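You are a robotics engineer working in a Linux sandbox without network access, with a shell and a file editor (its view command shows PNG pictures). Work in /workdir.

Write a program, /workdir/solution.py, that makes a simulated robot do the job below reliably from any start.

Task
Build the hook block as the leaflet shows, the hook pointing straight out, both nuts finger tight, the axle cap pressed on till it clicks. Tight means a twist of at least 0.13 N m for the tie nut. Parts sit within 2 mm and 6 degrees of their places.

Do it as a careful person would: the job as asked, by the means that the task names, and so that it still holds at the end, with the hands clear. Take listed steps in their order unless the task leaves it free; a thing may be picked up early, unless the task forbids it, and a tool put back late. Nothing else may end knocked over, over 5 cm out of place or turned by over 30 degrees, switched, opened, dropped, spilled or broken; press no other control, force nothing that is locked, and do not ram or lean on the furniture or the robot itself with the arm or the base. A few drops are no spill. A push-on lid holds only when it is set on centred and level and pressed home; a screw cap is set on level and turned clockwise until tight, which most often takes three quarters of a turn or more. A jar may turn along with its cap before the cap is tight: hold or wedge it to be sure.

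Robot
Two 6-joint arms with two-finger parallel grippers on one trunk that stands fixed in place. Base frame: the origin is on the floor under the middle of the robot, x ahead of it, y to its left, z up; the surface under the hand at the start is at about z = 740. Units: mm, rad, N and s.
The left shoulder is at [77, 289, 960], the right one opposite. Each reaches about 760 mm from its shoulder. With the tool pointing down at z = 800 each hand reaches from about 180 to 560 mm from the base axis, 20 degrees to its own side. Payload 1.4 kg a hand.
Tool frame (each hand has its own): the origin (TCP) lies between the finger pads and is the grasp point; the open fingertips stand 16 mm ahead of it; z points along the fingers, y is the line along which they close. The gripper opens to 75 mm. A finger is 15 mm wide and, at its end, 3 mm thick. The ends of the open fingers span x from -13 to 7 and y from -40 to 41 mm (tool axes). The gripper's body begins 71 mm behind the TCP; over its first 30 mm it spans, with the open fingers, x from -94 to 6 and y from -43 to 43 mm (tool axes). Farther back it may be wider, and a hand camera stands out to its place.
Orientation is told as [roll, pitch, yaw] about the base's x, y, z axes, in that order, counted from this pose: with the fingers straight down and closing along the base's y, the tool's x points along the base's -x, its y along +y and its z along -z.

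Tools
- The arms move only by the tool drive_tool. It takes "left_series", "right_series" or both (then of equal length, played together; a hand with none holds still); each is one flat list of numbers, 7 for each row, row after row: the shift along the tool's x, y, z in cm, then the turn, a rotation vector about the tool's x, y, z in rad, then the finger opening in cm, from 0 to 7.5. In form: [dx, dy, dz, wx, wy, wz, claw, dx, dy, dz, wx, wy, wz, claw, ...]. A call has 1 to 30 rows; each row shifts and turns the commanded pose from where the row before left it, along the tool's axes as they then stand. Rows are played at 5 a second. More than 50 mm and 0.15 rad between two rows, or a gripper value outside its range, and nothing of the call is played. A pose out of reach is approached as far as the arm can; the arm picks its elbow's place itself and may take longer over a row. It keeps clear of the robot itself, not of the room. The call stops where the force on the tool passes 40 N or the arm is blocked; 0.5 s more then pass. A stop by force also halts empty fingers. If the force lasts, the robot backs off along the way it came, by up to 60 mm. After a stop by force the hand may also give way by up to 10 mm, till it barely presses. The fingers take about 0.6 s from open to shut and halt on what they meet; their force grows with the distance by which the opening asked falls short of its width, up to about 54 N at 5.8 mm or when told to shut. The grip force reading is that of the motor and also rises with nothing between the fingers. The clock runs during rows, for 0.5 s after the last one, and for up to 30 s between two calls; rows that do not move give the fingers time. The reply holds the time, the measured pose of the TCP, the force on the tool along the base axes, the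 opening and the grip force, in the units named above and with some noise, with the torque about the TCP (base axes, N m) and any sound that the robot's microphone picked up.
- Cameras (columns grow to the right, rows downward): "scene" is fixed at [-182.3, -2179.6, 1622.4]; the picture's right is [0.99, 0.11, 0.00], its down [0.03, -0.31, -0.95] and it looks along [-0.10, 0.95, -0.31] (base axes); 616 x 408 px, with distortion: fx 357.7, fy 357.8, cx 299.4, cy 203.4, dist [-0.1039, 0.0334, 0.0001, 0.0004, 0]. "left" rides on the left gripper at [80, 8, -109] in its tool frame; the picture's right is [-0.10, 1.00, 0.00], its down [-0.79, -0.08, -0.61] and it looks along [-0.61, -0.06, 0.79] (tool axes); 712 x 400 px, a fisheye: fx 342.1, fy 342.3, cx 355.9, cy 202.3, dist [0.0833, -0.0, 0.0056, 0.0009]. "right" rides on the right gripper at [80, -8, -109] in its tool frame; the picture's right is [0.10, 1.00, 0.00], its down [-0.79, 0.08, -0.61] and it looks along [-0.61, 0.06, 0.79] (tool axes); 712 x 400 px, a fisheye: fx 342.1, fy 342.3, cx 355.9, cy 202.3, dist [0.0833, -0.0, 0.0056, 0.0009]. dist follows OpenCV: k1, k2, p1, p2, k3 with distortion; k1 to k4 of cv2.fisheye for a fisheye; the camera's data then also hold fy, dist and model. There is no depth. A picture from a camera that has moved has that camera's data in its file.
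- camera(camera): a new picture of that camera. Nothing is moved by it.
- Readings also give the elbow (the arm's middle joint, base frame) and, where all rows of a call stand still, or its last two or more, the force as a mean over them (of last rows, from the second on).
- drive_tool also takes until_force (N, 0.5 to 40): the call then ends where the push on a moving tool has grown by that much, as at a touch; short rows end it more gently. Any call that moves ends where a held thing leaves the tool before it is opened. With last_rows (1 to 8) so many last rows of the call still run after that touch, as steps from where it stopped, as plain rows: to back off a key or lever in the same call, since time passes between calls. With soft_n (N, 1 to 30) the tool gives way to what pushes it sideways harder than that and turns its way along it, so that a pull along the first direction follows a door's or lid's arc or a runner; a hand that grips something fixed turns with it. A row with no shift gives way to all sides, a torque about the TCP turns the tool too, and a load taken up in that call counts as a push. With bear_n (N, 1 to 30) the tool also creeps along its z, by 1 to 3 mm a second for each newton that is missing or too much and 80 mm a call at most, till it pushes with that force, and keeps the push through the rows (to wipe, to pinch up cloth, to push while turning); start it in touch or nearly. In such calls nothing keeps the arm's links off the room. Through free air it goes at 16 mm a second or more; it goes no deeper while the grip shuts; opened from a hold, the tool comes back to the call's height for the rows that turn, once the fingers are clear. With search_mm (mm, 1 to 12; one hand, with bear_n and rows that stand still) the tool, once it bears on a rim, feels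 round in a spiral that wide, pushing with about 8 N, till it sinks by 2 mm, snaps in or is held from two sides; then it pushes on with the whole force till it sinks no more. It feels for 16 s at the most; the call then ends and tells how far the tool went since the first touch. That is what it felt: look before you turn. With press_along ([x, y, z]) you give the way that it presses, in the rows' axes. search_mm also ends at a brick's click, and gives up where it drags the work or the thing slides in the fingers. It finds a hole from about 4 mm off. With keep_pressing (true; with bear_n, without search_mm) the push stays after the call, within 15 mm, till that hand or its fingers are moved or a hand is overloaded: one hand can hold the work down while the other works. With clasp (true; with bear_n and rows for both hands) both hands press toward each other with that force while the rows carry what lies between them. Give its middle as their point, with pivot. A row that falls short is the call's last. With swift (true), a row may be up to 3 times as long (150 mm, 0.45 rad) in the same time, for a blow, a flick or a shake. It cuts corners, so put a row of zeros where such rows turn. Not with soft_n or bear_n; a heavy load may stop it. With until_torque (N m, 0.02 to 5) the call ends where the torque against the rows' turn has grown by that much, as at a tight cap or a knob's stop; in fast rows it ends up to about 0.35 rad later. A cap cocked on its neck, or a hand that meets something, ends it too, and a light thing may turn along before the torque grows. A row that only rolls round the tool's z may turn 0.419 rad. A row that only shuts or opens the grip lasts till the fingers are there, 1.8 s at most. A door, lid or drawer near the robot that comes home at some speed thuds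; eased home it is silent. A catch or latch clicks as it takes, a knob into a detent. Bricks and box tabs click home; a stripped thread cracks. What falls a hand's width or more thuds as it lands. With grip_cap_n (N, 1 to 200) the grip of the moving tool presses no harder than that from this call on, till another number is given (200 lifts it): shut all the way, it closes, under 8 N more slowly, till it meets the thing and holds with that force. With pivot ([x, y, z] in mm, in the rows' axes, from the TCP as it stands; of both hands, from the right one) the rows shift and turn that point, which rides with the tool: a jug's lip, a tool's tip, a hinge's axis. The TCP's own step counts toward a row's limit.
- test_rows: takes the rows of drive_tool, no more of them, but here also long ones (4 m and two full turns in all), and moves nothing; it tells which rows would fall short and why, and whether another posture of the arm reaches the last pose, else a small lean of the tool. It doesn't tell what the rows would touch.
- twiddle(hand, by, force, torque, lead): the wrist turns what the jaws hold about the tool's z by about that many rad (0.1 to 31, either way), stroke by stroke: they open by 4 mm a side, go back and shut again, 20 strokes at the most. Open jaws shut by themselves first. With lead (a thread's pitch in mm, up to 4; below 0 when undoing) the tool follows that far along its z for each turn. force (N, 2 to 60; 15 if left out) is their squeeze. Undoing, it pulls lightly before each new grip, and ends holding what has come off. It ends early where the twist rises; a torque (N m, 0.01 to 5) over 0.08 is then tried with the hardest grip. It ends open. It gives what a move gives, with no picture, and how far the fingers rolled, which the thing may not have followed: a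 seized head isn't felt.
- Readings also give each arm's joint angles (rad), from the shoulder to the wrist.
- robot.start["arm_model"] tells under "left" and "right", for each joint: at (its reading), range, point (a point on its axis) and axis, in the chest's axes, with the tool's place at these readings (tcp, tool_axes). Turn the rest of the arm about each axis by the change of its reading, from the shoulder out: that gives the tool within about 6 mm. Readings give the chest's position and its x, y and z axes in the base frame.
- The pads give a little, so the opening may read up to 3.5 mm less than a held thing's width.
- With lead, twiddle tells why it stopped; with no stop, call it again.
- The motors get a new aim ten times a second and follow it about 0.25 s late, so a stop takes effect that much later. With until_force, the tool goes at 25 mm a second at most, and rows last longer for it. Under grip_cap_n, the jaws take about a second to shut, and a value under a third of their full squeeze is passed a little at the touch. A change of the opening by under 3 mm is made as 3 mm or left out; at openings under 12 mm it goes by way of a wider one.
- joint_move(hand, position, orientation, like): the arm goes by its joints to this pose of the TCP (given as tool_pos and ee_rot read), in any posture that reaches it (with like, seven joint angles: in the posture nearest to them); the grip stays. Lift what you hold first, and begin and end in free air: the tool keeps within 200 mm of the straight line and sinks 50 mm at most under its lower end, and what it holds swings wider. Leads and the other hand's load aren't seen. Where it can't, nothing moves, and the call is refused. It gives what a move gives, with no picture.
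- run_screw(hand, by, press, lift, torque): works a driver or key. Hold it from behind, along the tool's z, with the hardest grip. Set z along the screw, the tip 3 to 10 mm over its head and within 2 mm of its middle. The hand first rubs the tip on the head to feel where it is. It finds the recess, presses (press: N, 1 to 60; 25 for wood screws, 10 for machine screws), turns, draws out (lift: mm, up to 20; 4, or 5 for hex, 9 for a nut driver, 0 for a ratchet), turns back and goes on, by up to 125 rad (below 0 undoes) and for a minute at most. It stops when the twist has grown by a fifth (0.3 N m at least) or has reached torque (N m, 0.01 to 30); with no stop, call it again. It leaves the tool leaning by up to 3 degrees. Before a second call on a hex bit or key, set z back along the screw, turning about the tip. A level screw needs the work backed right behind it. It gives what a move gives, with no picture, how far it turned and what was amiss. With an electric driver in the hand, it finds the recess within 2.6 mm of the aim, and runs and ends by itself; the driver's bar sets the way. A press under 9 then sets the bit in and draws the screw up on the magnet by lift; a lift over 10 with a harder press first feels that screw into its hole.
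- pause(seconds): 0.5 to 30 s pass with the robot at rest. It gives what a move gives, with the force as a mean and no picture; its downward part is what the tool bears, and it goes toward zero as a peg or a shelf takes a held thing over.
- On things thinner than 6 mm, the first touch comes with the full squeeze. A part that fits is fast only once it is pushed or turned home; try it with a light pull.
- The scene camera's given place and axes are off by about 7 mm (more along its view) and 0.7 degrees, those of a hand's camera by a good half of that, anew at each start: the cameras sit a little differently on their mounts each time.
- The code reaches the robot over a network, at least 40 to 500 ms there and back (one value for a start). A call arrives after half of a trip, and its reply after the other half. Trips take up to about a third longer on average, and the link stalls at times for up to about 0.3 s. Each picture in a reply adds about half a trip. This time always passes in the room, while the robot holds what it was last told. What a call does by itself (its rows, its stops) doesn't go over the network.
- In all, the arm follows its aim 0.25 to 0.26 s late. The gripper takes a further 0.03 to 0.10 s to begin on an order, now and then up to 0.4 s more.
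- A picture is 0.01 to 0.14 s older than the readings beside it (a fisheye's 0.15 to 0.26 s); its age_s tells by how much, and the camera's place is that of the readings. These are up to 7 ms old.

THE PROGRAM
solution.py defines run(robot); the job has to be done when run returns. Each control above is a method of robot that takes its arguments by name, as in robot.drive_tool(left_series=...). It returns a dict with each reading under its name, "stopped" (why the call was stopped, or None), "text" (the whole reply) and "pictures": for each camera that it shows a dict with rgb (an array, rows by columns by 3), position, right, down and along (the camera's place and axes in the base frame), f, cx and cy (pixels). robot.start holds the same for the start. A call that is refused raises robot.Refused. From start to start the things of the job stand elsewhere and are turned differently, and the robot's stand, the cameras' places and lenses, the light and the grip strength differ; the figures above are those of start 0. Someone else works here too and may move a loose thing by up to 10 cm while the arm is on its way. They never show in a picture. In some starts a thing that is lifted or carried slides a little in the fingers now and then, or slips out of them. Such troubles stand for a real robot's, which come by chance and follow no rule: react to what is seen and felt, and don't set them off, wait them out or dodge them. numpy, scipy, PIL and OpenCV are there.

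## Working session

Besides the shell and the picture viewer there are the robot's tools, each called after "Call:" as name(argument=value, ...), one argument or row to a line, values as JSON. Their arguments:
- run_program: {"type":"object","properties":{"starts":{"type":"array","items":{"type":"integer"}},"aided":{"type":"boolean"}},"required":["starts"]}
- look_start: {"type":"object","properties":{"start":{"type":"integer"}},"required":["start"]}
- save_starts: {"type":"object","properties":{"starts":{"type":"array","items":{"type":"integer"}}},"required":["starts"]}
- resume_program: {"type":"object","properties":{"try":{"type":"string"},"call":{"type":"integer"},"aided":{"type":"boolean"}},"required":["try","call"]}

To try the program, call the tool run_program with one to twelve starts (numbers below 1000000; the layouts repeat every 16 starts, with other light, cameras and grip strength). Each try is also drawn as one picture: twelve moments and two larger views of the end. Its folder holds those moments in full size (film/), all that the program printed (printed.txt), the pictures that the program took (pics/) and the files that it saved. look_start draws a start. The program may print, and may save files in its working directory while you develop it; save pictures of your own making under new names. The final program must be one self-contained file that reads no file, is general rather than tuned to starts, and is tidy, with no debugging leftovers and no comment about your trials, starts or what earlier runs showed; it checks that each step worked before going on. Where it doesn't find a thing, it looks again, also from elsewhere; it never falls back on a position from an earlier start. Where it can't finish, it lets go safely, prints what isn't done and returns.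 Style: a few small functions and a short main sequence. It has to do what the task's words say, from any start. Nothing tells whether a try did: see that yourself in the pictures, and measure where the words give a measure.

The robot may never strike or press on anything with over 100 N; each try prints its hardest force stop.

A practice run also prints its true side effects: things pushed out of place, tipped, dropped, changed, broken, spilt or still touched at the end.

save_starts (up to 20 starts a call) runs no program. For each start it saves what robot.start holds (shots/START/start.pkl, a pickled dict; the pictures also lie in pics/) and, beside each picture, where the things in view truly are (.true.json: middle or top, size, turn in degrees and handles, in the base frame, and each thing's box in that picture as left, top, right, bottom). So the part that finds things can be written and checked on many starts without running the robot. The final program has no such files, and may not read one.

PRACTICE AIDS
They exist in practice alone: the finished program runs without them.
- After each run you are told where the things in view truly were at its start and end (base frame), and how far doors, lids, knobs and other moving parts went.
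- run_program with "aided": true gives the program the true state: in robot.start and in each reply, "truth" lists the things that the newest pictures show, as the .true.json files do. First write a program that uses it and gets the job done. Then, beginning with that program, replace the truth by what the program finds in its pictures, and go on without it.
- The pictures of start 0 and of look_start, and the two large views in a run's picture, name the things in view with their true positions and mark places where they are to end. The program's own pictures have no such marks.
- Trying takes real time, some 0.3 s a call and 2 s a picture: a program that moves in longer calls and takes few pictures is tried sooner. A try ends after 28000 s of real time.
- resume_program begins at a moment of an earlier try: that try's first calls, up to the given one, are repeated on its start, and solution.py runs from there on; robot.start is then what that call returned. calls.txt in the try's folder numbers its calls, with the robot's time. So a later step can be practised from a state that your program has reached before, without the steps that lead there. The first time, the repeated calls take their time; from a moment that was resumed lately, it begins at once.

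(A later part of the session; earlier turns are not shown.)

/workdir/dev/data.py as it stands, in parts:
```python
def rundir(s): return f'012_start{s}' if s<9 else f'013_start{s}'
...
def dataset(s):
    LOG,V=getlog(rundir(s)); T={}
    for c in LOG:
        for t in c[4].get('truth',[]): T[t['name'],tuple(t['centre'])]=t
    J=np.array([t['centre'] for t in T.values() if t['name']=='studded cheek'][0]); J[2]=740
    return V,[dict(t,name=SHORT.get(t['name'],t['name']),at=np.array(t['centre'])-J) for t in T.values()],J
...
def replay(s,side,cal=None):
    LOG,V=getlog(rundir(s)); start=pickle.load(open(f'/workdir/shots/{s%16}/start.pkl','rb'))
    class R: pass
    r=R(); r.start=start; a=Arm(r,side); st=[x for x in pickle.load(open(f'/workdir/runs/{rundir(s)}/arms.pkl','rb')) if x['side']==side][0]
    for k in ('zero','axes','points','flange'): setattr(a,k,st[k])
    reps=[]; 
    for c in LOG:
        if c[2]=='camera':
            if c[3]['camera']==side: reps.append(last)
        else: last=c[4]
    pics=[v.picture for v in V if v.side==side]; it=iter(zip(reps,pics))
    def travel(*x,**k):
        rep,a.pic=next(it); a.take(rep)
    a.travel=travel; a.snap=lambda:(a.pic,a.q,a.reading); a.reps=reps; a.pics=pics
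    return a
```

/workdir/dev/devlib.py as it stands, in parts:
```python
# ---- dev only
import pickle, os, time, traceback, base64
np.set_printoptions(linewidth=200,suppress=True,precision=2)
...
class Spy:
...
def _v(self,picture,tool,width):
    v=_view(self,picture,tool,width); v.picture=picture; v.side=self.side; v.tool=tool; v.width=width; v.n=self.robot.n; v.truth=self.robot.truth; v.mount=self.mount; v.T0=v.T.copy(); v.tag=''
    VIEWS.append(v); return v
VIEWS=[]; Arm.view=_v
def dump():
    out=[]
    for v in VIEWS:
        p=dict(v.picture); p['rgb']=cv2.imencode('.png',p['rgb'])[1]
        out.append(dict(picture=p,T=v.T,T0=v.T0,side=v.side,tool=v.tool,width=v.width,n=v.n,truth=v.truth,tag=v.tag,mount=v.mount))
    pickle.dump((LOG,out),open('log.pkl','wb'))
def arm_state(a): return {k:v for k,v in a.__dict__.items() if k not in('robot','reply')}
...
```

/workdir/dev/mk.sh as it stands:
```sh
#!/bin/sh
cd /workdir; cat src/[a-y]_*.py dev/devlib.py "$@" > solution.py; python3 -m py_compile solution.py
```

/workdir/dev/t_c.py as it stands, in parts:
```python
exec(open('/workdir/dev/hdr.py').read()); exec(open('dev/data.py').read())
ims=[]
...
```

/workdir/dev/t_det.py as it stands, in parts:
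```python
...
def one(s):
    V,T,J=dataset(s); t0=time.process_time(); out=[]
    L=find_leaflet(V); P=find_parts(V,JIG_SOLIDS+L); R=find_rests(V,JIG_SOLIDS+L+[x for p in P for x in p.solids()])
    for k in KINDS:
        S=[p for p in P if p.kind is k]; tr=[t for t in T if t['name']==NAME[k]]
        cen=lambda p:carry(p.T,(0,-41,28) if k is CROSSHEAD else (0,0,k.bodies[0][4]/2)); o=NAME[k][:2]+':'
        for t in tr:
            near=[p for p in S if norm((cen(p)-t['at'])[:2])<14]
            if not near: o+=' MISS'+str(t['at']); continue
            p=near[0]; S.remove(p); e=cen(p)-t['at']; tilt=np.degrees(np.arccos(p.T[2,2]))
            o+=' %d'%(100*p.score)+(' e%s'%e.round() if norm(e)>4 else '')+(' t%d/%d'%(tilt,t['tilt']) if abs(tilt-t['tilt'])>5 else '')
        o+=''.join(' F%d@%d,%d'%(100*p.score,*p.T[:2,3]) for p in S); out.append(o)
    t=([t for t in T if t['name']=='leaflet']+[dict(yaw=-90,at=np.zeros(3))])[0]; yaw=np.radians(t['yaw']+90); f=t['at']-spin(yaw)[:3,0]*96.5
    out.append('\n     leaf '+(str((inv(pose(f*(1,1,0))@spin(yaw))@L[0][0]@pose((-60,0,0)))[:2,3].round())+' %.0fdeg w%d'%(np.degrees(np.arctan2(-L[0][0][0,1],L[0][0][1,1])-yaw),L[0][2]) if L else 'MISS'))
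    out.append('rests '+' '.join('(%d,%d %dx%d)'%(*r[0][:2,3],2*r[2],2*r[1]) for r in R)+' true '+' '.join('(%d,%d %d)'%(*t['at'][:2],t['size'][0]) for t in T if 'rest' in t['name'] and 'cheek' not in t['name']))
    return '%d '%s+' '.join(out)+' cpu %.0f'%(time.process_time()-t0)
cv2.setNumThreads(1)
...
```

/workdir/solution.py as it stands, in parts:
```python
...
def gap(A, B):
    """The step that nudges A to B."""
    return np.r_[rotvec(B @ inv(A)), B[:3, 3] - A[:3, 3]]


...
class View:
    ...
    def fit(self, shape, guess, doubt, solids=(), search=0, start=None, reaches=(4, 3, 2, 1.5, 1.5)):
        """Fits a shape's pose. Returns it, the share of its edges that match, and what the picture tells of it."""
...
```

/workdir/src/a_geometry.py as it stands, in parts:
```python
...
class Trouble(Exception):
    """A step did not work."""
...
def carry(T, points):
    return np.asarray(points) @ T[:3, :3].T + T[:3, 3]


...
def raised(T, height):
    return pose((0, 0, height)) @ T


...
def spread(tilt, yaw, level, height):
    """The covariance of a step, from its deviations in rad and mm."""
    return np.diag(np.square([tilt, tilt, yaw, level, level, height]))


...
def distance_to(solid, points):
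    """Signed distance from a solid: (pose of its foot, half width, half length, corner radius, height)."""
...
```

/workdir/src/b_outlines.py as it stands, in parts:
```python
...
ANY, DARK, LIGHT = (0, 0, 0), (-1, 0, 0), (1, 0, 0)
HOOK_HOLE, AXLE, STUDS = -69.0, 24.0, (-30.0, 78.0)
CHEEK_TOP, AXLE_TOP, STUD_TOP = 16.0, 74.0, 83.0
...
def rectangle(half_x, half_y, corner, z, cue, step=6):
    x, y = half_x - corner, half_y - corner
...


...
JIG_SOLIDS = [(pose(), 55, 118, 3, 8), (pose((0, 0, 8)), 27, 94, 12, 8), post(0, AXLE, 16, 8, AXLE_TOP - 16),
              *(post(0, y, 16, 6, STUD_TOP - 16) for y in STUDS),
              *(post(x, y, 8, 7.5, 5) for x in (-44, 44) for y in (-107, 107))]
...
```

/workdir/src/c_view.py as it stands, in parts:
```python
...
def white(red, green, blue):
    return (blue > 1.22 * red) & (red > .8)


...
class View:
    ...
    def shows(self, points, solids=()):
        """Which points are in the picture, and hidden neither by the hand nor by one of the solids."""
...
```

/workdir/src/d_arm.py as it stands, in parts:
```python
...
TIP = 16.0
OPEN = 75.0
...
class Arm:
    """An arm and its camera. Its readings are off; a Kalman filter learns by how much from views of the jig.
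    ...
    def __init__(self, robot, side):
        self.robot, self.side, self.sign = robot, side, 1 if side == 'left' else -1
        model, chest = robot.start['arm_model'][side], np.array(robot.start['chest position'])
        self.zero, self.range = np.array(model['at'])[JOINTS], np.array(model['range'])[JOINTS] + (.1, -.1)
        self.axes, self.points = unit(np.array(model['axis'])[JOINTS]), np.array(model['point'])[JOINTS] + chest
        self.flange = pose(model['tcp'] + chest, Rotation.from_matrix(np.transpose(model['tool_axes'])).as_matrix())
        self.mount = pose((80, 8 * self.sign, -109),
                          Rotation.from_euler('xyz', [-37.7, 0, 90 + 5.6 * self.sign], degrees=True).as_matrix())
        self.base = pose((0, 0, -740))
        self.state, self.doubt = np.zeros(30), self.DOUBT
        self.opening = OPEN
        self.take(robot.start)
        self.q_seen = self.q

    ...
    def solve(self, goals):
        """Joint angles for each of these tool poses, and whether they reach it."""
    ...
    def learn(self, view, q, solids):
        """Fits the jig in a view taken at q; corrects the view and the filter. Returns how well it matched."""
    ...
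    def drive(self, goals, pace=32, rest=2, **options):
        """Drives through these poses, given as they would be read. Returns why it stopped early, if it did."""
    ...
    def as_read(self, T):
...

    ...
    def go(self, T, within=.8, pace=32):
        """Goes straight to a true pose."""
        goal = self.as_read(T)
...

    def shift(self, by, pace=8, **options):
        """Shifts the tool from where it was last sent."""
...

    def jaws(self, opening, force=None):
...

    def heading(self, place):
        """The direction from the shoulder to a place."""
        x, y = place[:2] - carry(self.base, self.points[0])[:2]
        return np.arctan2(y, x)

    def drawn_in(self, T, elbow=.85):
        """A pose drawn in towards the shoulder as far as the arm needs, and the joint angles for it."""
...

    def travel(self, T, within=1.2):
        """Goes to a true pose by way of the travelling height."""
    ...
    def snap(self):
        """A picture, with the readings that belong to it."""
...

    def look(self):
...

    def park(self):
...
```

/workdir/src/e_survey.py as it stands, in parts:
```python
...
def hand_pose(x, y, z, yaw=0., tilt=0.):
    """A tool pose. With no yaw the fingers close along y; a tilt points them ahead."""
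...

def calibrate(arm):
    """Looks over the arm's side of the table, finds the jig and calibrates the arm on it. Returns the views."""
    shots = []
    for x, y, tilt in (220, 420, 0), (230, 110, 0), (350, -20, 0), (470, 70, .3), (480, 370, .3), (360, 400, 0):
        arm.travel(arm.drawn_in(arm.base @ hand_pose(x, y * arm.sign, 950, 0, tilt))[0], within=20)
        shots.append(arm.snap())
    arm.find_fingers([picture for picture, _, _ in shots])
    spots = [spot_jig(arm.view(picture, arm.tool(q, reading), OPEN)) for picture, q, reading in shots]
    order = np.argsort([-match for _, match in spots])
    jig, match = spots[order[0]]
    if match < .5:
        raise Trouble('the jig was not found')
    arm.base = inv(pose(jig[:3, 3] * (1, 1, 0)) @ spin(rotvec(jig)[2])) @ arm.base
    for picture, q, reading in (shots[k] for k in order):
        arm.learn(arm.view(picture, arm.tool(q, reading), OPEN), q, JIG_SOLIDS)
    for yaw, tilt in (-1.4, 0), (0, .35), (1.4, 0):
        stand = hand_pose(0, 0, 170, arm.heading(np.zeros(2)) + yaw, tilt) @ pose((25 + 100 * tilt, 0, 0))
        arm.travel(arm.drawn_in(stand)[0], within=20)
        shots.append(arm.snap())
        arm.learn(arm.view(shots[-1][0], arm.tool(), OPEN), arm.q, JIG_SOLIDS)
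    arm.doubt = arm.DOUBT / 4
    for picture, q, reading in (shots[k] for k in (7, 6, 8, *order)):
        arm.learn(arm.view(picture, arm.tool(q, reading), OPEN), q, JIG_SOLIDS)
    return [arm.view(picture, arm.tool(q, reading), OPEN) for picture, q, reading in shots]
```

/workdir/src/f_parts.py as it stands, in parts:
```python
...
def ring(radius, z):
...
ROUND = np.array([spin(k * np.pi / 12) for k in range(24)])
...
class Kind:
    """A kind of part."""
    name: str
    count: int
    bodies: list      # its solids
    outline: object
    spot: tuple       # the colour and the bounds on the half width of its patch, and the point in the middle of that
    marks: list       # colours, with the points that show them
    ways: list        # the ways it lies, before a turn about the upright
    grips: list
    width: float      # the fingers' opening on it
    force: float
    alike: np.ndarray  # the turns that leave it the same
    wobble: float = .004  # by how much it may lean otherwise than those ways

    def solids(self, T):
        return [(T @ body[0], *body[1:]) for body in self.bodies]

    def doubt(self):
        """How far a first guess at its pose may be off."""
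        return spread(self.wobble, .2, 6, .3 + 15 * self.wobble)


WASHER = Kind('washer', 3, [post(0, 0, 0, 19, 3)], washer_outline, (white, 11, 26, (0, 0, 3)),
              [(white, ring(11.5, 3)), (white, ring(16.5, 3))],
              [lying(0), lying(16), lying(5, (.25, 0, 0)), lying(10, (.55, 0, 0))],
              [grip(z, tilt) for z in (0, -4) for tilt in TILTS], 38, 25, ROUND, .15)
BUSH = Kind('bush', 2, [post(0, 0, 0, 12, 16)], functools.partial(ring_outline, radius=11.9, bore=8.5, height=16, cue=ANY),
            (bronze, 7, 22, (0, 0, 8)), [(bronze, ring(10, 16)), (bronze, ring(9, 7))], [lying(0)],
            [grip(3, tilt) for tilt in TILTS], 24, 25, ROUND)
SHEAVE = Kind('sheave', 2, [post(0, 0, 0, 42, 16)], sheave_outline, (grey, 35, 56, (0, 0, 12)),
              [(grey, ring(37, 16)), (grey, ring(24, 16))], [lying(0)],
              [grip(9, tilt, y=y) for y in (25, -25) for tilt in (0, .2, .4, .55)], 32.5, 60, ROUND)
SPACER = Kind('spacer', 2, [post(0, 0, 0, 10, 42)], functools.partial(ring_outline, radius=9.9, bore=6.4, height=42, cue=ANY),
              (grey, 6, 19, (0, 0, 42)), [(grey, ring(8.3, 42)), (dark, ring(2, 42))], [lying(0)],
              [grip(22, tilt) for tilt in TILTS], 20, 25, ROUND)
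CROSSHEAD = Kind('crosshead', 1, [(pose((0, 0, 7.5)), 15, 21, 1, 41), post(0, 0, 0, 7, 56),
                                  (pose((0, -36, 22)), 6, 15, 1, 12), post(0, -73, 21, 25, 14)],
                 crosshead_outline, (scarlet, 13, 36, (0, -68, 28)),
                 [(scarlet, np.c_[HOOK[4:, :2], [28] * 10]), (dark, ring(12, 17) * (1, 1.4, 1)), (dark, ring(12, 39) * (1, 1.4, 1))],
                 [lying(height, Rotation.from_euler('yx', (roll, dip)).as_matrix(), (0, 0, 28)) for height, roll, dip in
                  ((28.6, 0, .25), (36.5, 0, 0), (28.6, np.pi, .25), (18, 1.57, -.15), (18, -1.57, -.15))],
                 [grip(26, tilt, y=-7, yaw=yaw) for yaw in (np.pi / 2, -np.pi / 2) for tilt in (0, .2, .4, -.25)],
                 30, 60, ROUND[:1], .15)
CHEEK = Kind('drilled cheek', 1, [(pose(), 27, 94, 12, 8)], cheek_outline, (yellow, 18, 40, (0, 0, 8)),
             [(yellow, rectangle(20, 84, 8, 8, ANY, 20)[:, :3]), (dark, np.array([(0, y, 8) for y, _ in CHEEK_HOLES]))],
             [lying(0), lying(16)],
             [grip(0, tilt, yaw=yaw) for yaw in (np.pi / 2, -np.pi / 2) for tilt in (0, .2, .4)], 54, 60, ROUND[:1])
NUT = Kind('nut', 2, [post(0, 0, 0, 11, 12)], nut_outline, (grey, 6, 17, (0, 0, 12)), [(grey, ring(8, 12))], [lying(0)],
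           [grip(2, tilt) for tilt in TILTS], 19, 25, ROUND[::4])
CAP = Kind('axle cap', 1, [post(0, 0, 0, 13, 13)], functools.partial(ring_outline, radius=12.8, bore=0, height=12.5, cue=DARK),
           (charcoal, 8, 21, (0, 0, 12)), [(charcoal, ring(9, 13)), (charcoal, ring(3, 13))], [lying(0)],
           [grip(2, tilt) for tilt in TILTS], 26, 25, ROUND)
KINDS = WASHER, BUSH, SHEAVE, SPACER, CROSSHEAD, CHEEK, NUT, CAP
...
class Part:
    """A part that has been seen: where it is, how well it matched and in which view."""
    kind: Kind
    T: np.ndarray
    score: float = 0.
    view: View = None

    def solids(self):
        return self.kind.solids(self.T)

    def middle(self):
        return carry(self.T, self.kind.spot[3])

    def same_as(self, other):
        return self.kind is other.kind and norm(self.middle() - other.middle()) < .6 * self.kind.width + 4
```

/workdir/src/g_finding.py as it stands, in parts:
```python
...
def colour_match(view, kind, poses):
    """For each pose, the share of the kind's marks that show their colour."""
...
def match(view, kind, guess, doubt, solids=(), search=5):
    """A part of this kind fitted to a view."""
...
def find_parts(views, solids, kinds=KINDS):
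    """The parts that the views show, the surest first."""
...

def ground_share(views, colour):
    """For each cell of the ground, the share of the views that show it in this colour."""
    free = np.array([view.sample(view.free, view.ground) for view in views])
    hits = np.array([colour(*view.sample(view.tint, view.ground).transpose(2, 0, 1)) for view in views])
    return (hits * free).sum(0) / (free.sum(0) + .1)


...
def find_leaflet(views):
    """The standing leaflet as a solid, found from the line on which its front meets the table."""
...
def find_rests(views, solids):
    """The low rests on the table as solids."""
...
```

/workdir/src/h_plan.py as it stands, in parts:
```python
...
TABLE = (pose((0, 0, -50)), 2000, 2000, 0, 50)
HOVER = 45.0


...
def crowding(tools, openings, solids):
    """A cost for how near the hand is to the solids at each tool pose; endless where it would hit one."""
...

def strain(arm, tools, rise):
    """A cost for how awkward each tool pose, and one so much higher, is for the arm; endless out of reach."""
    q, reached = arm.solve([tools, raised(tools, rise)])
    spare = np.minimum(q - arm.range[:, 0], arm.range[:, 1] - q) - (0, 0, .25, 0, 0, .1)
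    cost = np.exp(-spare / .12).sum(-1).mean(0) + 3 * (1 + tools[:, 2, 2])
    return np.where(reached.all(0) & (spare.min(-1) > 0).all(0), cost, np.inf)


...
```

```bash
cd /workdir && python3 - <<'EOF'
p='src/h_plan.py'; s=open(p).read()
a=s.index('def strain')
s=s[:a].replace("HOVER = 45.0\n","HOVER = 55.0\nRELAY = 6.0\n")+'''def strain(arm, tools):
    """A cost for how awkward each tool pose, and one above it, is for the arm; endless out of reach."""
    q, reached = arm.solve([tools, raised(tools, 40)])
    spare = np.minimum(q - arm.range[:, 0], arm.range[:, 1] - q)
    cost = (np.exp(-spare / .1).sum(-1) + np.exp((.9 - q[..., 2]) / .2)).mean(0)
    return np.where(reached.all(0), cost + 5 * (1 + tools[:, 2, 2]) + 5 * abs(tools[:, 2, 1]), np.inf)


def rate(arm, kind, poses, solids):
    """The cost of holding a part at each of these poses with each of its grips."""
    tools = (poses[..., None, :, :] @ kind.grips).reshape(-1, 4, 4)
    near = norm(tools[:, :3, 3] - carry(arm.base, arm.points[1]), axis=1) < 800
    cost = np.where(near & (tools[:, 2, 2] < -.2), 0., np.inf)
    openings = kind.width - 2, kind.width + kind.spare
    for measure in (lambda some: strain(arm, some), lambda some: crowding(some, openings, [TABLE, *solids])):
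        possible = np.isfinite(cost)
        if possible.any():
            cost[possible] += measure(tools[possible])
    return cost.reshape(poses.shape[:-2] + (-1,))


@dataclasses.dataclass
class Seat:
    """A part's place in the block, and the height at which it enters its shaft or hole."""
    kind: Kind
    y: float
    z: float
    mouth: float

    def pose(self):
        return pose((0, self.y, self.z))

    def releases(self):
        """The poses at which the part can be let go, and a cost for how far it then slides."""
        heights = np.unique(np.maximum(self.mouth - np.array([7, 15, 28, 42, 70]), self.z))
        poses = np.concatenate([raised(self.pose(), z - self.z) @ self.kind.alike for z in heights])
        return poses, (poses[:, 2, 3] - self.z) / 25


@dataclasses.dataclass
class Move:
    """An arm takes a part, with its tool at part.T @ reach, and carries it by a grip to a goal."""
    cost: float
    arm: Arm
    part: Part
    reach: np.ndarray
    grip: np.ndarray
    goal: np.ndarray
    seats: bool


def free_places(kind, solids, middle):
    """Places on the table where a part can be set down, the nearest to a point first, each with its like poses."""
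    grid = np.mgrid[-160:180:30, -330:340:30, 0:1].reshape(3, -1).T
    grid = grid[norm(grid[:, :2] - middle[:2], axis=1).argsort()]
    turns = ROUND[:24 // len(kind.alike):2] @ kind.ways[0]
    poses = (np.array([pose(place) for place in grid])[:, None] @ turns).reshape(-1, 4, 4)
    points = np.vstack([carry(T, rectangle(x, y, 0, 0, ANY, 12)[:, :3]) for T, x, y, _, _ in kind.bodies])
    points = (points @ poses[:, :3, :3].swapaxes(1, 2) + poses[:, None, :3, 3]) * (1, 1, 0)
    room = np.min([distance_to(solid, points + (0, 0, solid[0][2, 3])).min(1) for solid in solids], axis=0)
    return poses[room > 15][:160 // len(kind.alike) + 6, None] @ kind.alike


def plan(bench, seat):
    """The best next move towards filling a seat: straight there, or to a free place for a better grip."""
    kind, moves = seat.kind, []
    goals, slides = seat.releases()
    puts = {arm: rate(arm, kind, goals, bench.solids(kind)) + slides[:, None] for arm in bench.arms}
    takes = {(arm, part): rate(arm, kind, part.T @ kind.holds, bench.solids(part)) + bench.awkward(arm, part)
             for arm in bench.arms for part in bench.loose if part.kind is kind}

    def consider(arm, part, goals, costs, seats):
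        total = takes[arm, part].min(0) + costs
        goal, grip = np.unravel_index(total.argmin(), total.shape)
        reach = kind.holds[takes[arm, part][:, grip].argmin()] @ kind.grips[grip]
        moves.append(Move(total.min(), arm, part, reach, kind.grips[grip], goals[goal], seats))

    for arm, part in takes:
        consider(arm, part, goals, puts[arm], True)
    if min(move.cost for move in moves) > RELAY + 4:
        solids = bench.solids()
        places = free_places(kind, solids, carry(bench.arms[0].base, (340, 0, 0)))
        rates = {arm: rate(arm, kind, places, solids) for arm in bench.arms}
        onward = RELAY + np.min([(rates[arm].min(1) + puts[arm].min(0)).min(1) for arm in bench.arms], axis=0)
        for arm, part in takes:
            costs = (rates[arm] + onward[:, None, None]).reshape(-1, len(kind.grips))
            consider(arm, part, places.reshape(-1, 4, 4), costs, False)
    return min(moves, key=lambda move: move.cost)


'''
open(p,'w').write(s)

p='src/f_parts.py'; s=open(p).read()
s=s.replace('''    wobble: float = .004  # by how much it may lean otherwise than those ways
''','''    wobble: float = .004  # by how much it may lean otherwise than those ways
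    spare: float = 14.    # how much wider than the part the fingers open
    holds: np.ndarray = None  # the poses, relative to its own, at which it can be taken

    def __post_init__(self):
        self.grips = np.array(self.grips)
        self.holds = self.alike if self.holds is None else self.holds
''')
s=s.replace("32.5, 60, ROUND)","32.5, 60, ROUND, spare=9)")
s=s.replace("for tilt in (0, .2, .4)], 54, 60, ROUND[:1])","for tilt in (0, .2, .4)], 54, 60, ROUND[:1],\n             holds=np.array([pose((0, 0, -27 * abs(roll)), (0, roll, 0)) for roll in (0, .15, -.15, .3, -.3)]))")
s=s.replace("[(white, ring(11.5, 3)), (white, ring(16.5, 3))],","[(white, ring(11.5, 3)), (white, ring(16.5, 3)), (lambda *tint: ~white(*tint), ring(24, 3))],")
s=s.replace("for tilt in (0, .2, .4, -.25)],\n                 30,","for tilt in (0, .2, .4, -.25)],\n                 30,")
open(p,'w').write(s)
EOF
cat > src/i_bench.py <<'EOF'
# ---------------------------------------------------------------- the bench

class Bench:
    """The two arms and what is known of the things on the table."""

    def __init__(self, robot):
        self.arms = [Arm(robot, 'right'), Arm(robot, 'left')]
        self.busy = self.arms[1]
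        self.fixtures, self.built, self.loose = [], [], []

    def survey(self):
        views = [view for arm in self.arms for view in calibrate(self.use(arm))]
        self.fixtures = find_leaflet(views)
        self.notice(views)
        self.fixtures += find_rests(views, self.solids())

    def use(self, arm):
        """Moves the other arm out of the way."""
        if self.busy is not arm:
            self.busy.park()
            self.busy = arm
        return arm

    def block(self):
        return JIG_SOLIDS + [solid for part in self.built for solid in part.solids()]

    def solids(self, without=None):
        """Everything on the table, but for a part or a kind of parts."""
        others = [part for part in self.loose if without not in (part, part.kind)]
        return self.block() + self.fixtures + [solid for part in others for solid in part.solids()]

    def awkward(self, arm, part):
        """A cost for taking this part now: washers that lie on things go first."""
        raised_washers = [other for other in self.loose if other.kind is WASHER and other.T[2, 3] > 3]
        if part.kind is WASHER:
            cost = 3 * (len(raised_washers) > 0) * (part not in raised_washers)
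        else:
            cost = sum(20 * (distance_to(part.solids()[0], other.T[:3, 3]) < 19) for other in raised_washers)
        return cost + .3 * (arm is not self.busy) + 3 * part.misses

    def notice(self, views, kinds=KINDS):
        """Brings the list of loose parts up to date with some views."""
        solids = self.block() + self.fixtures[:1]
        found = [part for part in find_parts(views, solids, kinds) if not any(map(part.same_as, self.built))]
        kept = [part for part in self.loose if not any(map(part.same_as, found)) and not gone(part, views, solids)]
        ranked = sorted(found + kept, key=lambda part: -part.score)
        left = {kind: kind.count - sum(part.kind is kind for part in self.built) for kind in KINDS}
        self.loose = [part for kind in KINDS for part in [part for part in ranked if part.kind is kind][:left[kind]]]

    def search(self, kind):
        """Looks over the table, from ever new places, until a part of this kind is known."""
        for lift, yaw in (0, 0), (-60, .9), (-60, -.9):
            for arm in sorted(self.arms, key=lambda arm: arm is not self.busy):
                if any(part.kind is kind for part in self.loose):
                    return
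                self.notice([self.use(arm).look() for _ in tour(self.use(arm), lift, yaw)])
        if not any(part.kind is kind for part in self.loose):
            raise Trouble(f'no {kind.name} was found')


EOF
python3 - <<'EOF'
p='/workdir/src/g_finding.py'; s=open(p).read()
s=s.replace('''def ground_share(''','''def gone(part, views, solids):
    """Whether the views show a part's place, and none of them shows the part there."""
    points = carry(part.T, np.vstack([points for _, points in part.kind.marks]))
    scores = [match(view, part.kind, part.T, part.kind.doubt(), solids).score for view in views
              if norm(view.T[:3, 3] - part.middle()) < 400 and view.shows(points, solids).mean() > .7]
    return bool(scores) and max(scores) < .25


def ground_share(''')
open(p,'w').write(s)
p='/workdir/src/f_parts.py'; s=open(p).read()
s=s.replace("    view: View = None\n","    view: View = None\n    misses: int = 0\n")
open(p,'w').write(s)
p='/workdir/src/e_survey.py'; s=open(p).read()
a=s.index('def calibrate'); b=s.index('    arm.find_fingers')
s=s[:a]+'''def tour(arm, lift=0, yaw=0):
    """Takes the camera over the arm's side of the table, halting at each view point."""
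    arm.opening = OPEN
    for x, y, tilt in (220, 420, 0), (230, 110, 0), (350, -20, 0), (470, 70, .3), (480, 370, .3), (360, 400, 0):
        arm.travel(arm.drawn_in(arm.base @ hand_pose(x, y * arm.sign, 950 + lift, yaw, tilt))[0], within=20)
        yield


def calibrate(arm):
    """Looks over the arm's side of the table, finds the jig and calibrates the arm on it. Returns the views."""
    shots = [arm.snap() for _ in tour(arm)]
'''+s[b:]
open(p,'w').write(s)
EOF
cat > src/j_handling.py <<'EOF'
# ---------------------------------------------------------------- handling

def locate(bench, arm, part, search):
    """Corrects a loose part's pose from a close look. Returns whether it lies where it was thought to."""
    kind, view = part.kind, arm.look()
    doubt = spread(max(.015, kind.wobble / 2), .1, 5, 2.5)
    seen = match(view, kind, part.T, doubt, bench.solids(part), search)
    if seen.score < .3:
        bench.notice([view], [kind])
        return False
    part.T = seen.T
    return True


def take(bench, move):
    """Picks a part up. Returns whether it did."""
    arm, part, kind = bench.use(move.arm), move.part, move.part.kind
    arm.opening = OPEN
    arm.travel(raised(part.T @ move.reach, HOVER))
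    if not locate(bench, arm, part, 16):
        return False
    arm.go(raised(part.T @ move.reach, 26))
    if not locate(bench, arm, part, 6):
        return False
    arm.opening = kind.width + kind.spare
    tool = part.T @ move.reach
    arm.go(raised(tool, 22), .6)
    tips = carry(tool, [(0, side * kind.width / 2, TIP) for side in (1, -1)])
    scrape = kind in (WASHER, CHEEK) and min(distance_to(s, tips).min() for s in [TABLE, *bench.solids(part)]) < 3
    arm.drive([arm.as_read(raised(tool, 3 * scrape))], 6)
    if scrape:
        arm.press(4)
    arm.jaws(0, kind.force)
    arm.held = inv(move.grip)
    if not arm.holds(kind):
        arm.jaws(kind.width + kind.spare)
        arm.shift((0, 0, HOVER), 15)
        part.misses += 1
        return False
    bench.loose.remove(part)
    arm.shift((0, 0, 30), 10)
    return True


def watch(arm, view, kind):
    """Measures how the part lies in the fingers. Returns its pose."""
    tool = view.T @ inv(arm.mount)
    axes = np.kron(np.eye(2), tool[:3, :3])
    fits = [view.fit(kind.outline, tool @ arm.held, axes @ np.diag(np.square(doubt)) @ axes.T, search=search)
            for doubt, search in (([.02, .03, .04, 2, .5, 1.5], 4), ([.04, .25, .1, 6, .7, 5], 16))]
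    T, edges, _ = fits[fits[1][1] > 1.15 * fits[0][1]]
    if not arm.holds(kind):
        raise Trouble(f'the {kind.name} left the fingers')
    if edges > .25:
        arm.held = inv(tool) @ T
    return tool @ arm.held


def align(bench, arm, kind, goal):
    """Brings the held part to a pose, watching both the part and the jig."""
    for _ in range(6):
        view = arm.look()
        arm.learn(view, arm.q, bench.block() + kind.solids(arm.tool() @ arm.held))
        miss = gap(watch(arm, view, kind), goal)
        if norm(miss[3:5]) < .45 and abs(miss[5]) < 2.5 and norm(miss[:3]) < .025:
            return
        arm.drive([arm.as_read(goal @ inv(arm.held))], 8)


def let_go(arm, kind):
    arm.jaws(min(OPEN, kind.width + kind.spare))
    arm.shift((0, 0, 50), 12)


def set_down(bench, move):
    """Puts the held part down on a free place."""
    arm, kind = move.arm, move.part.kind
    arm.travel(raised(move.goal, 25) @ inv(arm.held))
    watch(arm, arm.look(), kind)
    arm.go(raised(move.goal, 6) @ inv(arm.held), pace=8)
    arm.press(3)
    let_go(arm, kind)
    bench.loose.append(Part(kind, move.goal, 1.))


def insert(bench, move, seat):
    """Sets the held part on its shaft or into its hole, and lowers it as far as the fingers can follow."""
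    arm, kind = move.arm, seat.kind
    entry = raised(move.goal, seat.mouth - move.goal[2, 3])
    arm.travel(raised(entry, 20) @ inv(arm.held))
    watch(arm, arm.look(), kind)
    arm.go(raised(entry, 5) @ inv(arm.held), pace=8)
    for attempt in range(4):
        align(bench, arm, kind, raised(entry, 4))
        arm.shift((0, 0, seat.mouth - 7 - arm.load()[2, 3]), 3)
        if arm.load()[2, 3] > seat.mouth - 3.5 and attempt:
            arm.press(8, search_mm=4)
        if arm.load()[2, 3] < seat.mouth - 3.5:
            return arm.shift((0, 0, move.goal[2, 3] - arm.load()[2, 3]), 5, until_force=15)
        arm.go(raised(entry, 5) @ inv(arm.held), pace=8)
    raise Trouble(f'the {kind.name} did not go on')


EOF
python3 - <<'EOF'
p='/workdir/src/d_arm.py'; s=open(p).read()
s=s.replace('''    def heading(self''','''    def press(self, force, rest=6, **options):
        """Creeps straight down till it bears on something with this force."""
        return self.drive([], rest=rest, bear_n=force, press_along=(-self.tool()[2, :3]).tolist(), **options)

    def holds(self, kind):
        return -5 < self.width - kind.width < 4

    def load(self):
        """The pose of the part in the fingers."""
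        return self.tool() @ self.held

    def heading(self''')
s=s.replace("        self.opening = OPEN\n        self.take","        self.opening, self.held = OPEN, np.eye(4)\n        self.take")
open(p,'w').write(s)
EOF
cat > src/y_steps.py <<'EOF'
SEATS = [Seat(WASHER, AXLE, 16, AXLE_TOP), Seat(BUSH, AXLE, 19, AXLE_TOP), Seat(SHEAVE, AXLE, 19, AXLE_TOP),
         Seat(WASHER, AXLE, 35, AXLE_TOP), Seat(BUSH, AXLE, 38, AXLE_TOP), Seat(SHEAVE, AXLE, 38, AXLE_TOP),
         Seat(WASHER, AXLE, 54, AXLE_TOP), *(Seat(SPACER, y, 16, STUD_TOP) for y in STUDS),
         Seat(CROSSHEAD, HOOK_HOLE, 8.5, CHEEK_TOP), Seat(CHEEK, 0, 58, STUD_TOP),
         *(Seat(NUT, y, 66, STUD_TOP) for y in STUDS), Seat(CAP, AXLE, 66, AXLE_TOP)]


EOF
cat > dev/t_plan.py <<'EOF'
exec(open('/workdir/dev/hdr.py').read()); exec(open('dev/data.py').read())
import os
NAME={k:k.name.split()[-1] for k in KINDS}
from multiprocessing import Pool
def one(s):
    b=Bench.__new__(Bench); b.arms=[]
    for st in pickle.load(open(f'/workdir/runs/{rundir(s)}/arms.pkl','rb')):
        a=Arm.__new__(Arm); a.__dict__.update(st); a.range=a.range+(.1,-.1); b.arms.append(a)
    b.busy=b.arms[1]; b.built=[]; b.loose=[]; fn=f'tmp/bench{s}.pkl'
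    if not os.path.exists(fn):
        V,T,J=dataset(s); b.fixtures=find_leaflet(V); b.notice(V); b.fixtures+=find_rests(V,b.solids())
        pickle.dump((b.fixtures,[(KINDS.index(p.kind),p.T,p.score) for p in b.loose]),open(fn,'wb'))
    b.fixtures,L=pickle.load(open(fn,'rb')); b.loose=[Part(KINDS[k],T,sc) for k,T,sc in L]; out='%d J%s '%(s,inv(b.arms[0].base)[:2,3].round()); t0=time.process_time()
    tl=lambda T:np.arccos(-T[2,2])
    for seat in SEATS:
        out+=NAME[seat.kind][:2]+':'
        if not any(p.kind is seat.kind for p in b.loose): out+='none '; continue
        for i in range(3):
            m=plan(b,seat); b.busy=m.arm
            out+='%s%.0f(%.0f,%.0f%s)'%(m.arm.side[0].upper(),m.cost,10*tl(m.part.T@m.reach),10*tl(m.goal@m.grip),',%d'%(m.goal[2,3]-seat.z) if m.seats and m.goal[2,3]>seat.z else '')
            b.loose.remove(m.part)
            if m.seats or not np.isfinite(m.cost): break
            b.loose.append(Part(seat.kind,m.goal,1))
        b.built.append(Part(seat.kind,seat.pose())); out+=' '
    return out+'cpu %.0f'%(time.process_time()-t0)
cv2.setNumThreads(1)
for o in Pool(2).imap(one,eval(sys.argv[1])): print(o,flush=True)
EOF
export OMP_NUM_THREADS=1 OPENBLAS_NUM_THREADS=1; time python3 dev/t_plan.py "range(1,17)"
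```

```text
1 J[381. -44.] wa:L5(2,2,16) bu:L2(2,2,13) sh:L3(0,0,48) wa:L5(4,3,24) bu:L3(0,0,8) sh:L2(0,0,29) wa:L2(0,0,13) sp:R2(0,0,25) sp:L3(4,4) cr:R1(0,0) ch:R1(0,0) nu:R2(0,0,10) nu:R3(0,0,10) ca:R2(0,0,1) cpu 23
2 J[ 407. -124.] wa:L5(6,6,16) bu:R3(2,2,13) sh:R3(0,0,48) wa:L10(0,0)R2(0,0,11) bu:R2(0,0,8) sh:L4(4,4,29) wa:Rinf(0,0) sp:R2(0,0,25) sp:R2(0,0) cr:R1(1,2) ch:R11(4,4)R1(0,0) nu:R2(0,0,10) nu:R2(0,0,10) ca:R2(0,0,1) cpu 37
3 J[519. -72.] wa:L3(2,6,16) bu:R3(4,4,13) sh:R5(6,6,48) wa:L12(0,0)R3(4,4,11) bu:R3(4,4,8) sh:L4(6,6,29) wa:L11(0,0)R3(4,4,13) sp:R3(6,6) sp:R7(8,8,25) cr:R1(2,0) ch:Rinf(0,0) nu:R3(0,0,2) nu:R5(6,6,10) ca:R3(4,4,1) cpu 33
4 J[465. -58.] wa:R4(0,0,30) bu:R3(4,4,13) sh:L4(4,4,48) wa:L5(2,3,24) bu:L3(4,4,8) sh:L4(5,6,29) wa:L10(0,0)R2(0,0,13) sp:R2(3,3) sp:none cr:Rinf(16,0) ch:R2(0,0) nu:R2(0,0,10) nu:R3(4,4,10) ca:R4(6,6,1) cpu 26
5 J[416. -47.] wa:L1(2,2,16) bu:L3(2,2,13) sh:L3(0,0,48) wa:R4(4,4,11) bu:none sh:L2(0,0,29) wa:L4(2,3,13) sp:R2(0,0,25) sp:L3(0,0,25) cr:R9(3,2)R0(3,0) ch:R1(2,2,10) nu:R2(0,0,10) nu:R5(6,6,10) ca:R2(0,0,1) cpu 21
6 J[364. -72.] wa:L2(2,2,16) bu:L3(4,4,13) sh:L3(0,0,48) wa:R2(0,0,11) bu:L3(4,4,8) sh:L2(0,0,29) wa:L3(2,2,13) sp:R2(0,0,25) sp:L2(0,0,25) cr:R1(2,0) ch:R1(0,0) nu:R2(0,0,10) nu:R2(0,0,10) ca:R2(0,0,1) cpu 22
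7 J[415. -51.] wa:L3(2,4,16) bu:L2(2,2,13) sh:L3(0,0,48) wa:L3(0,0,11) bu:L3(4,4,8) sh:L2(0,0,29) wa:L4(4,4,13) sp:R3(0,0,25) sp:L2(0,0,25) cr:R1(2,0) ch:R1(2,2,10) nu:R4(4,4,10) nu:R7(2,2,2) ca:R2(0,0,1) cpu 19
8 J[459. -70.] wa:L5(3,3,43) bu:R3(2,2,13) sh:L4(4,4,48) wa:L5(2,3,24) bu:Rinf(0,0) sh:L4(4,4,29) wa:Rinf(0,0) sp:R3(3,3) sp:L5(8,8) cr:R2(4,0) ch:R2(2,2) nu:R2(0,0,10) nu:R3(4,4,10) ca:R3(0,0,1) cpu 27
9 J[ 414. -147.] wa:R2(0,0,16) bu:R2(0,0,13) sh:R4(0,0,48) wa:L10(0,0)R2(0,0,11) bu:R3(4,4,8) sh:L4(4,4,29) wa:L10(0,0)R2(0,0,13) sp:R2(2,3) sp:R2(0,0) cr:R1(2,0) ch:R1(0,0) nu:R2(0,0,10) nu:R2(0,0,10) ca:R2(0,0,1) cpu 36
10 J[357. -88.] wa:L2(2,2,16) bu:L2(2,2,13) sh:L3(0,0,48) wa:L2(2,2,11) bu:L3(4,4,8) sh:L2(0,0,29) wa:R4(0,0,13) sp:R2(0,0,25) sp:L3(4,4) cr:R1(0,0) ch:R1(0,0) nu:R2(0,0,10) nu:R2(0,0,10) ca:R2(0,0,1) cpu 21
11 J[ 427. -119.] wa:R3(2,3,16) bu:R2(0,0,13) sh:R3(0,0,48) wa:R2(0,0,11) bu:L4(4,4,8) sh:L3(4,4,29) wa:R4(3,3,13) sp:R2(3,3) sp:L5(8,8) cr:R1(2,0) ch:R2(0,0,10) nu:R2(0,0,10) nu:R2(0,0,10) ca:R2(0,0,1) cpu 21
12 J[389. -79.] wa:R3(2,4,16) bu:R2(0,0,13) sh:R3(0,0,48) wa:R2(0,0,11) bu:L3(2,2,8) sh:L2(0,0,29) wa:L7(0,0,13) sp:R2(2,3) sp:R3(0,0,25) cr:R0(1,0) ch:R2(1,0) nu:R2(0,0,10) nu:R2(0,0,10) ca:R4(4,4,1) cpu 21
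13 J[450. -58.] wa:L3(2,2,16) bu:L3(2,2,13) sh:L3(0,0,48) wa:L3(4,4,11) bu:L3(4,4,8) sh:L2(0,0,29) wa:R6(4,4,13) sp:R3(4,4) sp:L4(6,6) cr:R2(4,2) ch:R9(3,2) nu:R3(4,4,10) nu:R4(6,6,10) ca:R3(4,4,1) cpu 18
14 J[463. -81.] wa:L4(4,4,16) bu:R3(2,2,13) sh:L4(4,4,48) wa:L4(2,3,24) bu:L5(6,6,8) sh:R4(6,6,29) wa:Rinf(0,0) sp:R2(2,3) sp:R3(2,3,25) cr:R1(2,0) ch:R2(2,2,10) nu:R2(0,0,10) nu:R3(4,4,10) ca:R2(0,0,1) cpu 25
15 J[ 379. -180.] wa:L4(6,4,16) bu:R2(0,0,13) sh:R3(0,0,48) wa:R2(0,0,11) bu:R2(0,0,8) sh:L4(5,6,29) wa:L10(0,0)R2(0,0,13) sp:R2(3,3) sp:R2(0,0) cr:R1(3,0) ch:R1(0,0,10) nu:R2(0,0,10) nu:R2(0,0,10) ca:R2(0,0,1) cpu 30
16 J[ 415. -119.] wa:L3(2,6,16) bu:R2(0,0,13) sh:R3(0,0,48) wa:L4(4,4,11) bu:L3(4,4,8) sh:L3(4,4,29) wa:L7(3,3,5) sp:R2(2,3) sp:R2(0,0) cr:R1(2,0) ch:R3(1,0,10) nu:R2(0,0,10) nu:R2(0,0,10) ca:R2(0,0,1) cpu 21
real	5m28.480s
user	10m26.974s
sys	0m14.336s
```

```bash
cd /workdir
cat >> src/j_handling.py <<'EOF'
def perch(bench, view, seat):
    """The part that a view shows on a seat's shaft, at whatever height fits best."""
    heights = np.arange(0, seat.mouth - seat.z + 2, 3)
    poses = np.array([raised(seat.pose(), z) for z in heights])
    shares = colour_match(view, seat.kind, poses) - heights / 500
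    doubt = spread(.04, .1, 1.5 if seat.kind is SHEAVE else .6, 2)
    tries = [match(view, seat.kind, T, doubt, bench.block(), 0) for T in poses[[0, *np.argsort(-shares)[:8]]]]
    return max(tries, key=lambda part: part.score)


EOF
python3 - <<'EOF'
p='/workdir/dev/devlib.py'; s=open(p).read()
s=s.replace("v.tag=''","v.tag=sys._getframe(2).f_code.co_name+' '+STEP[0]")
s=s.replace("import pickle,","import sys, pickle,")
s+='''
STEP=['']; TR=open('trace.txt','w')
def tr(*a): print(*a,file=TR,flush=True)
def st(a,tag):
    r=a.reply; h=a.side
    tr(' ',tag,'#%d'%a.robot.n,'tip',carry(a.tool(),(0,0,16)).round(1),'load',a.load()[:3,3].round(1),'F',r[h+'_ft_force'],'w',a.width,(r['stopped'] or '')[28:90],r.get('sound',''))
def save(b,k):
    P=lambda L:[(KINDS.index(p.kind),p.T,p.score) for p in L]
    pickle.dump(([arm_state(a) for a in b.arms],b.arms.index(b.busy),b.fixtures,P(b.built),P(b.loose)),open(f'bench_{k}.pkl','wb')); tr('CHECKPOINT',k,'call',b.busy.robot.n)
def load_bench(robot,run,k):
    A,busy,F,B,L=pickle.load(open(f'/workdir/runs/{run}/bench_{k}.pkl','rb')); b=Bench.__new__(Bench); b.arms=[]
    for s in A:
        a=Arm.__new__(Arm); a.__dict__.update(s); a.robot=robot; a.reply=robot.start; b.arms.append(a)
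        if a.side+'_tool_pos' in robot.start: a.take(robot.start)
    P=lambda L:[Part(KINDS[k],T,s) for k,T,s in L]
    b.busy=b.arms[busy]; b.fixtures=F; b.built=P(B); b.loose=P(L); return b
def wrap(owner,name,after):
    f=owner[name] if isinstance(owner,dict) else getattr(owner,name)
    def g(*a,**k):
        r=f(*a,**k); after(r,*a,**k); return r
    if isinstance(owner,dict): owner[name]=g
    else: setattr(owner,name,g)
G=globals(); JIG=[None]
def truths(robot,kind):
    for t in robot.truth or []:
        if t['name']=='studded cheek': JIG[0]=np.array([*t['centre'][:2],740.])
    if JIG[0] is None or not robot.truth: return []
    key=kind.name.split()[-1]
    return [(np.array(t['centre'])-JIG[0],t['tilt'],t['yaw']) for t in robot.truth if (t['name'].split()[-1]==key or t['name'].split()[0]==key=='crosshead') and t['name']!='studded cheek']
def nearest_truth(robot,kind,T):
    c=carry(T,(0,-41,28) if kind is CROSSHEAD else (0,0,kind.bodies[0][4]/2)); L=truths(robot,kind)
    if not L: return ''
    p,tilt,yaw=min(L,key=lambda t:norm(t[0]-c)); return 'true-est %s tilt %d/%.0f'%((p-c).round(1),tilt,np.degrees(np.arccos(T[2,2].clip(-1,1))))
for name in('shift','press','jaws'): wrap(Arm,name,lambda r,a,*x,name=name,**k:st(a,name+str(np.round(x[0],1))+(' search' if 'search_mm' in k else '')))
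wrap(Arm,'learn',lambda r,a,v,*x:STEP[0] and setattr(a,'last','jig %.2f %s'%(r,gap(v.T0,v.T)[3:].round(1))))
wrap(G,'plan',lambda m,b,s:tr(' plan',m.arm.side,'%.1f'%m.cost,'at',m.part.T[:3,3].round(),'tilts %.2f %.2f'%(np.arccos(-(m.part.T@m.reach)[2,2]),np.arccos(-(m.goal@m.grip)[2,2].clip(-1,1))),'goal',m.goal[:3,3].round(),'seats' if m.seats else 'RELAY'))
wrap(G,'locate',lambda r,b,a,p,s:(setattr(VIEWS[-1],'item',(KINDS.index(p.kind),p.T)),tr('  locate',r,p.T[:3,3].round(1),nearest_truth(a.robot,p.kind,p.T))))
wrap(G,'watch',lambda T,a,v,k:(setattr(v,'item',(KINDS.index(k),T)),tr('  watch #%d'%a.robot.n,a.__dict__.pop('last',''),'at',T[:3,3].round(1),'lean',(T[:2,2]*57.3).round(1),'held',a.held[:3,3].round(1),nearest_truth(a.robot,k,T))))
wrap(G,'perch',lambda p,b,v,s:(setattr(v,'item',(KINDS.index(p.kind),p.T)),tr('  perch %.2f'%p.score,(p.T[:3,3]-s.pose()[:3,3]).round(1),nearest_truth(b.busy.robot,p.kind,s.pose()))))
'''
s=s.replace("tag=v.tag,mount=v.mount)","tag=v.tag,mount=v.mount,item=getattr(v,'item',None))")
open(p,'w').write(s)
EOF
cat > dev/x7.py <<'EOF'
def run(robot):
    robot=Spy(robot)
    try:
        b=Bench(robot); b.survey(); save(b,0); tr('cpu',time.process_time())
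        for k,seat in enumerate(SEATS[:11]):
            STEP[0]=seat.kind.name; tr('STEP',k,seat.kind.name)
            for _ in range(5):
                b.search(seat.kind); m=plan(b,seat)
                if not np.isfinite(m.cost): raise Trouble('no plan')
                if not take(b,m): continue
                if not m.seats: set_down(b,m); continue
                insert(b,m,seat); let_go(m.arm,seat.kind); break
            else: raise Trouble('gave up')
            v=m.arm.look(); m.arm.learn(v,m.arm.q,b.block()+seat.kind.solids(seat.pose())); p=perch(b,v,seat)
            b.built.append(Part(seat.kind,seat.pose())); save(b,k+1)
            if p.T[2,3]>seat.z+4 or p.score<.3: raise Trouble('not seated')
    except Exception: traceback.print_exc()
    tr('cpu',time.process_time()); dump()
EOF
dev/mk.sh dev/x7.py
```

```text
(no output)
```

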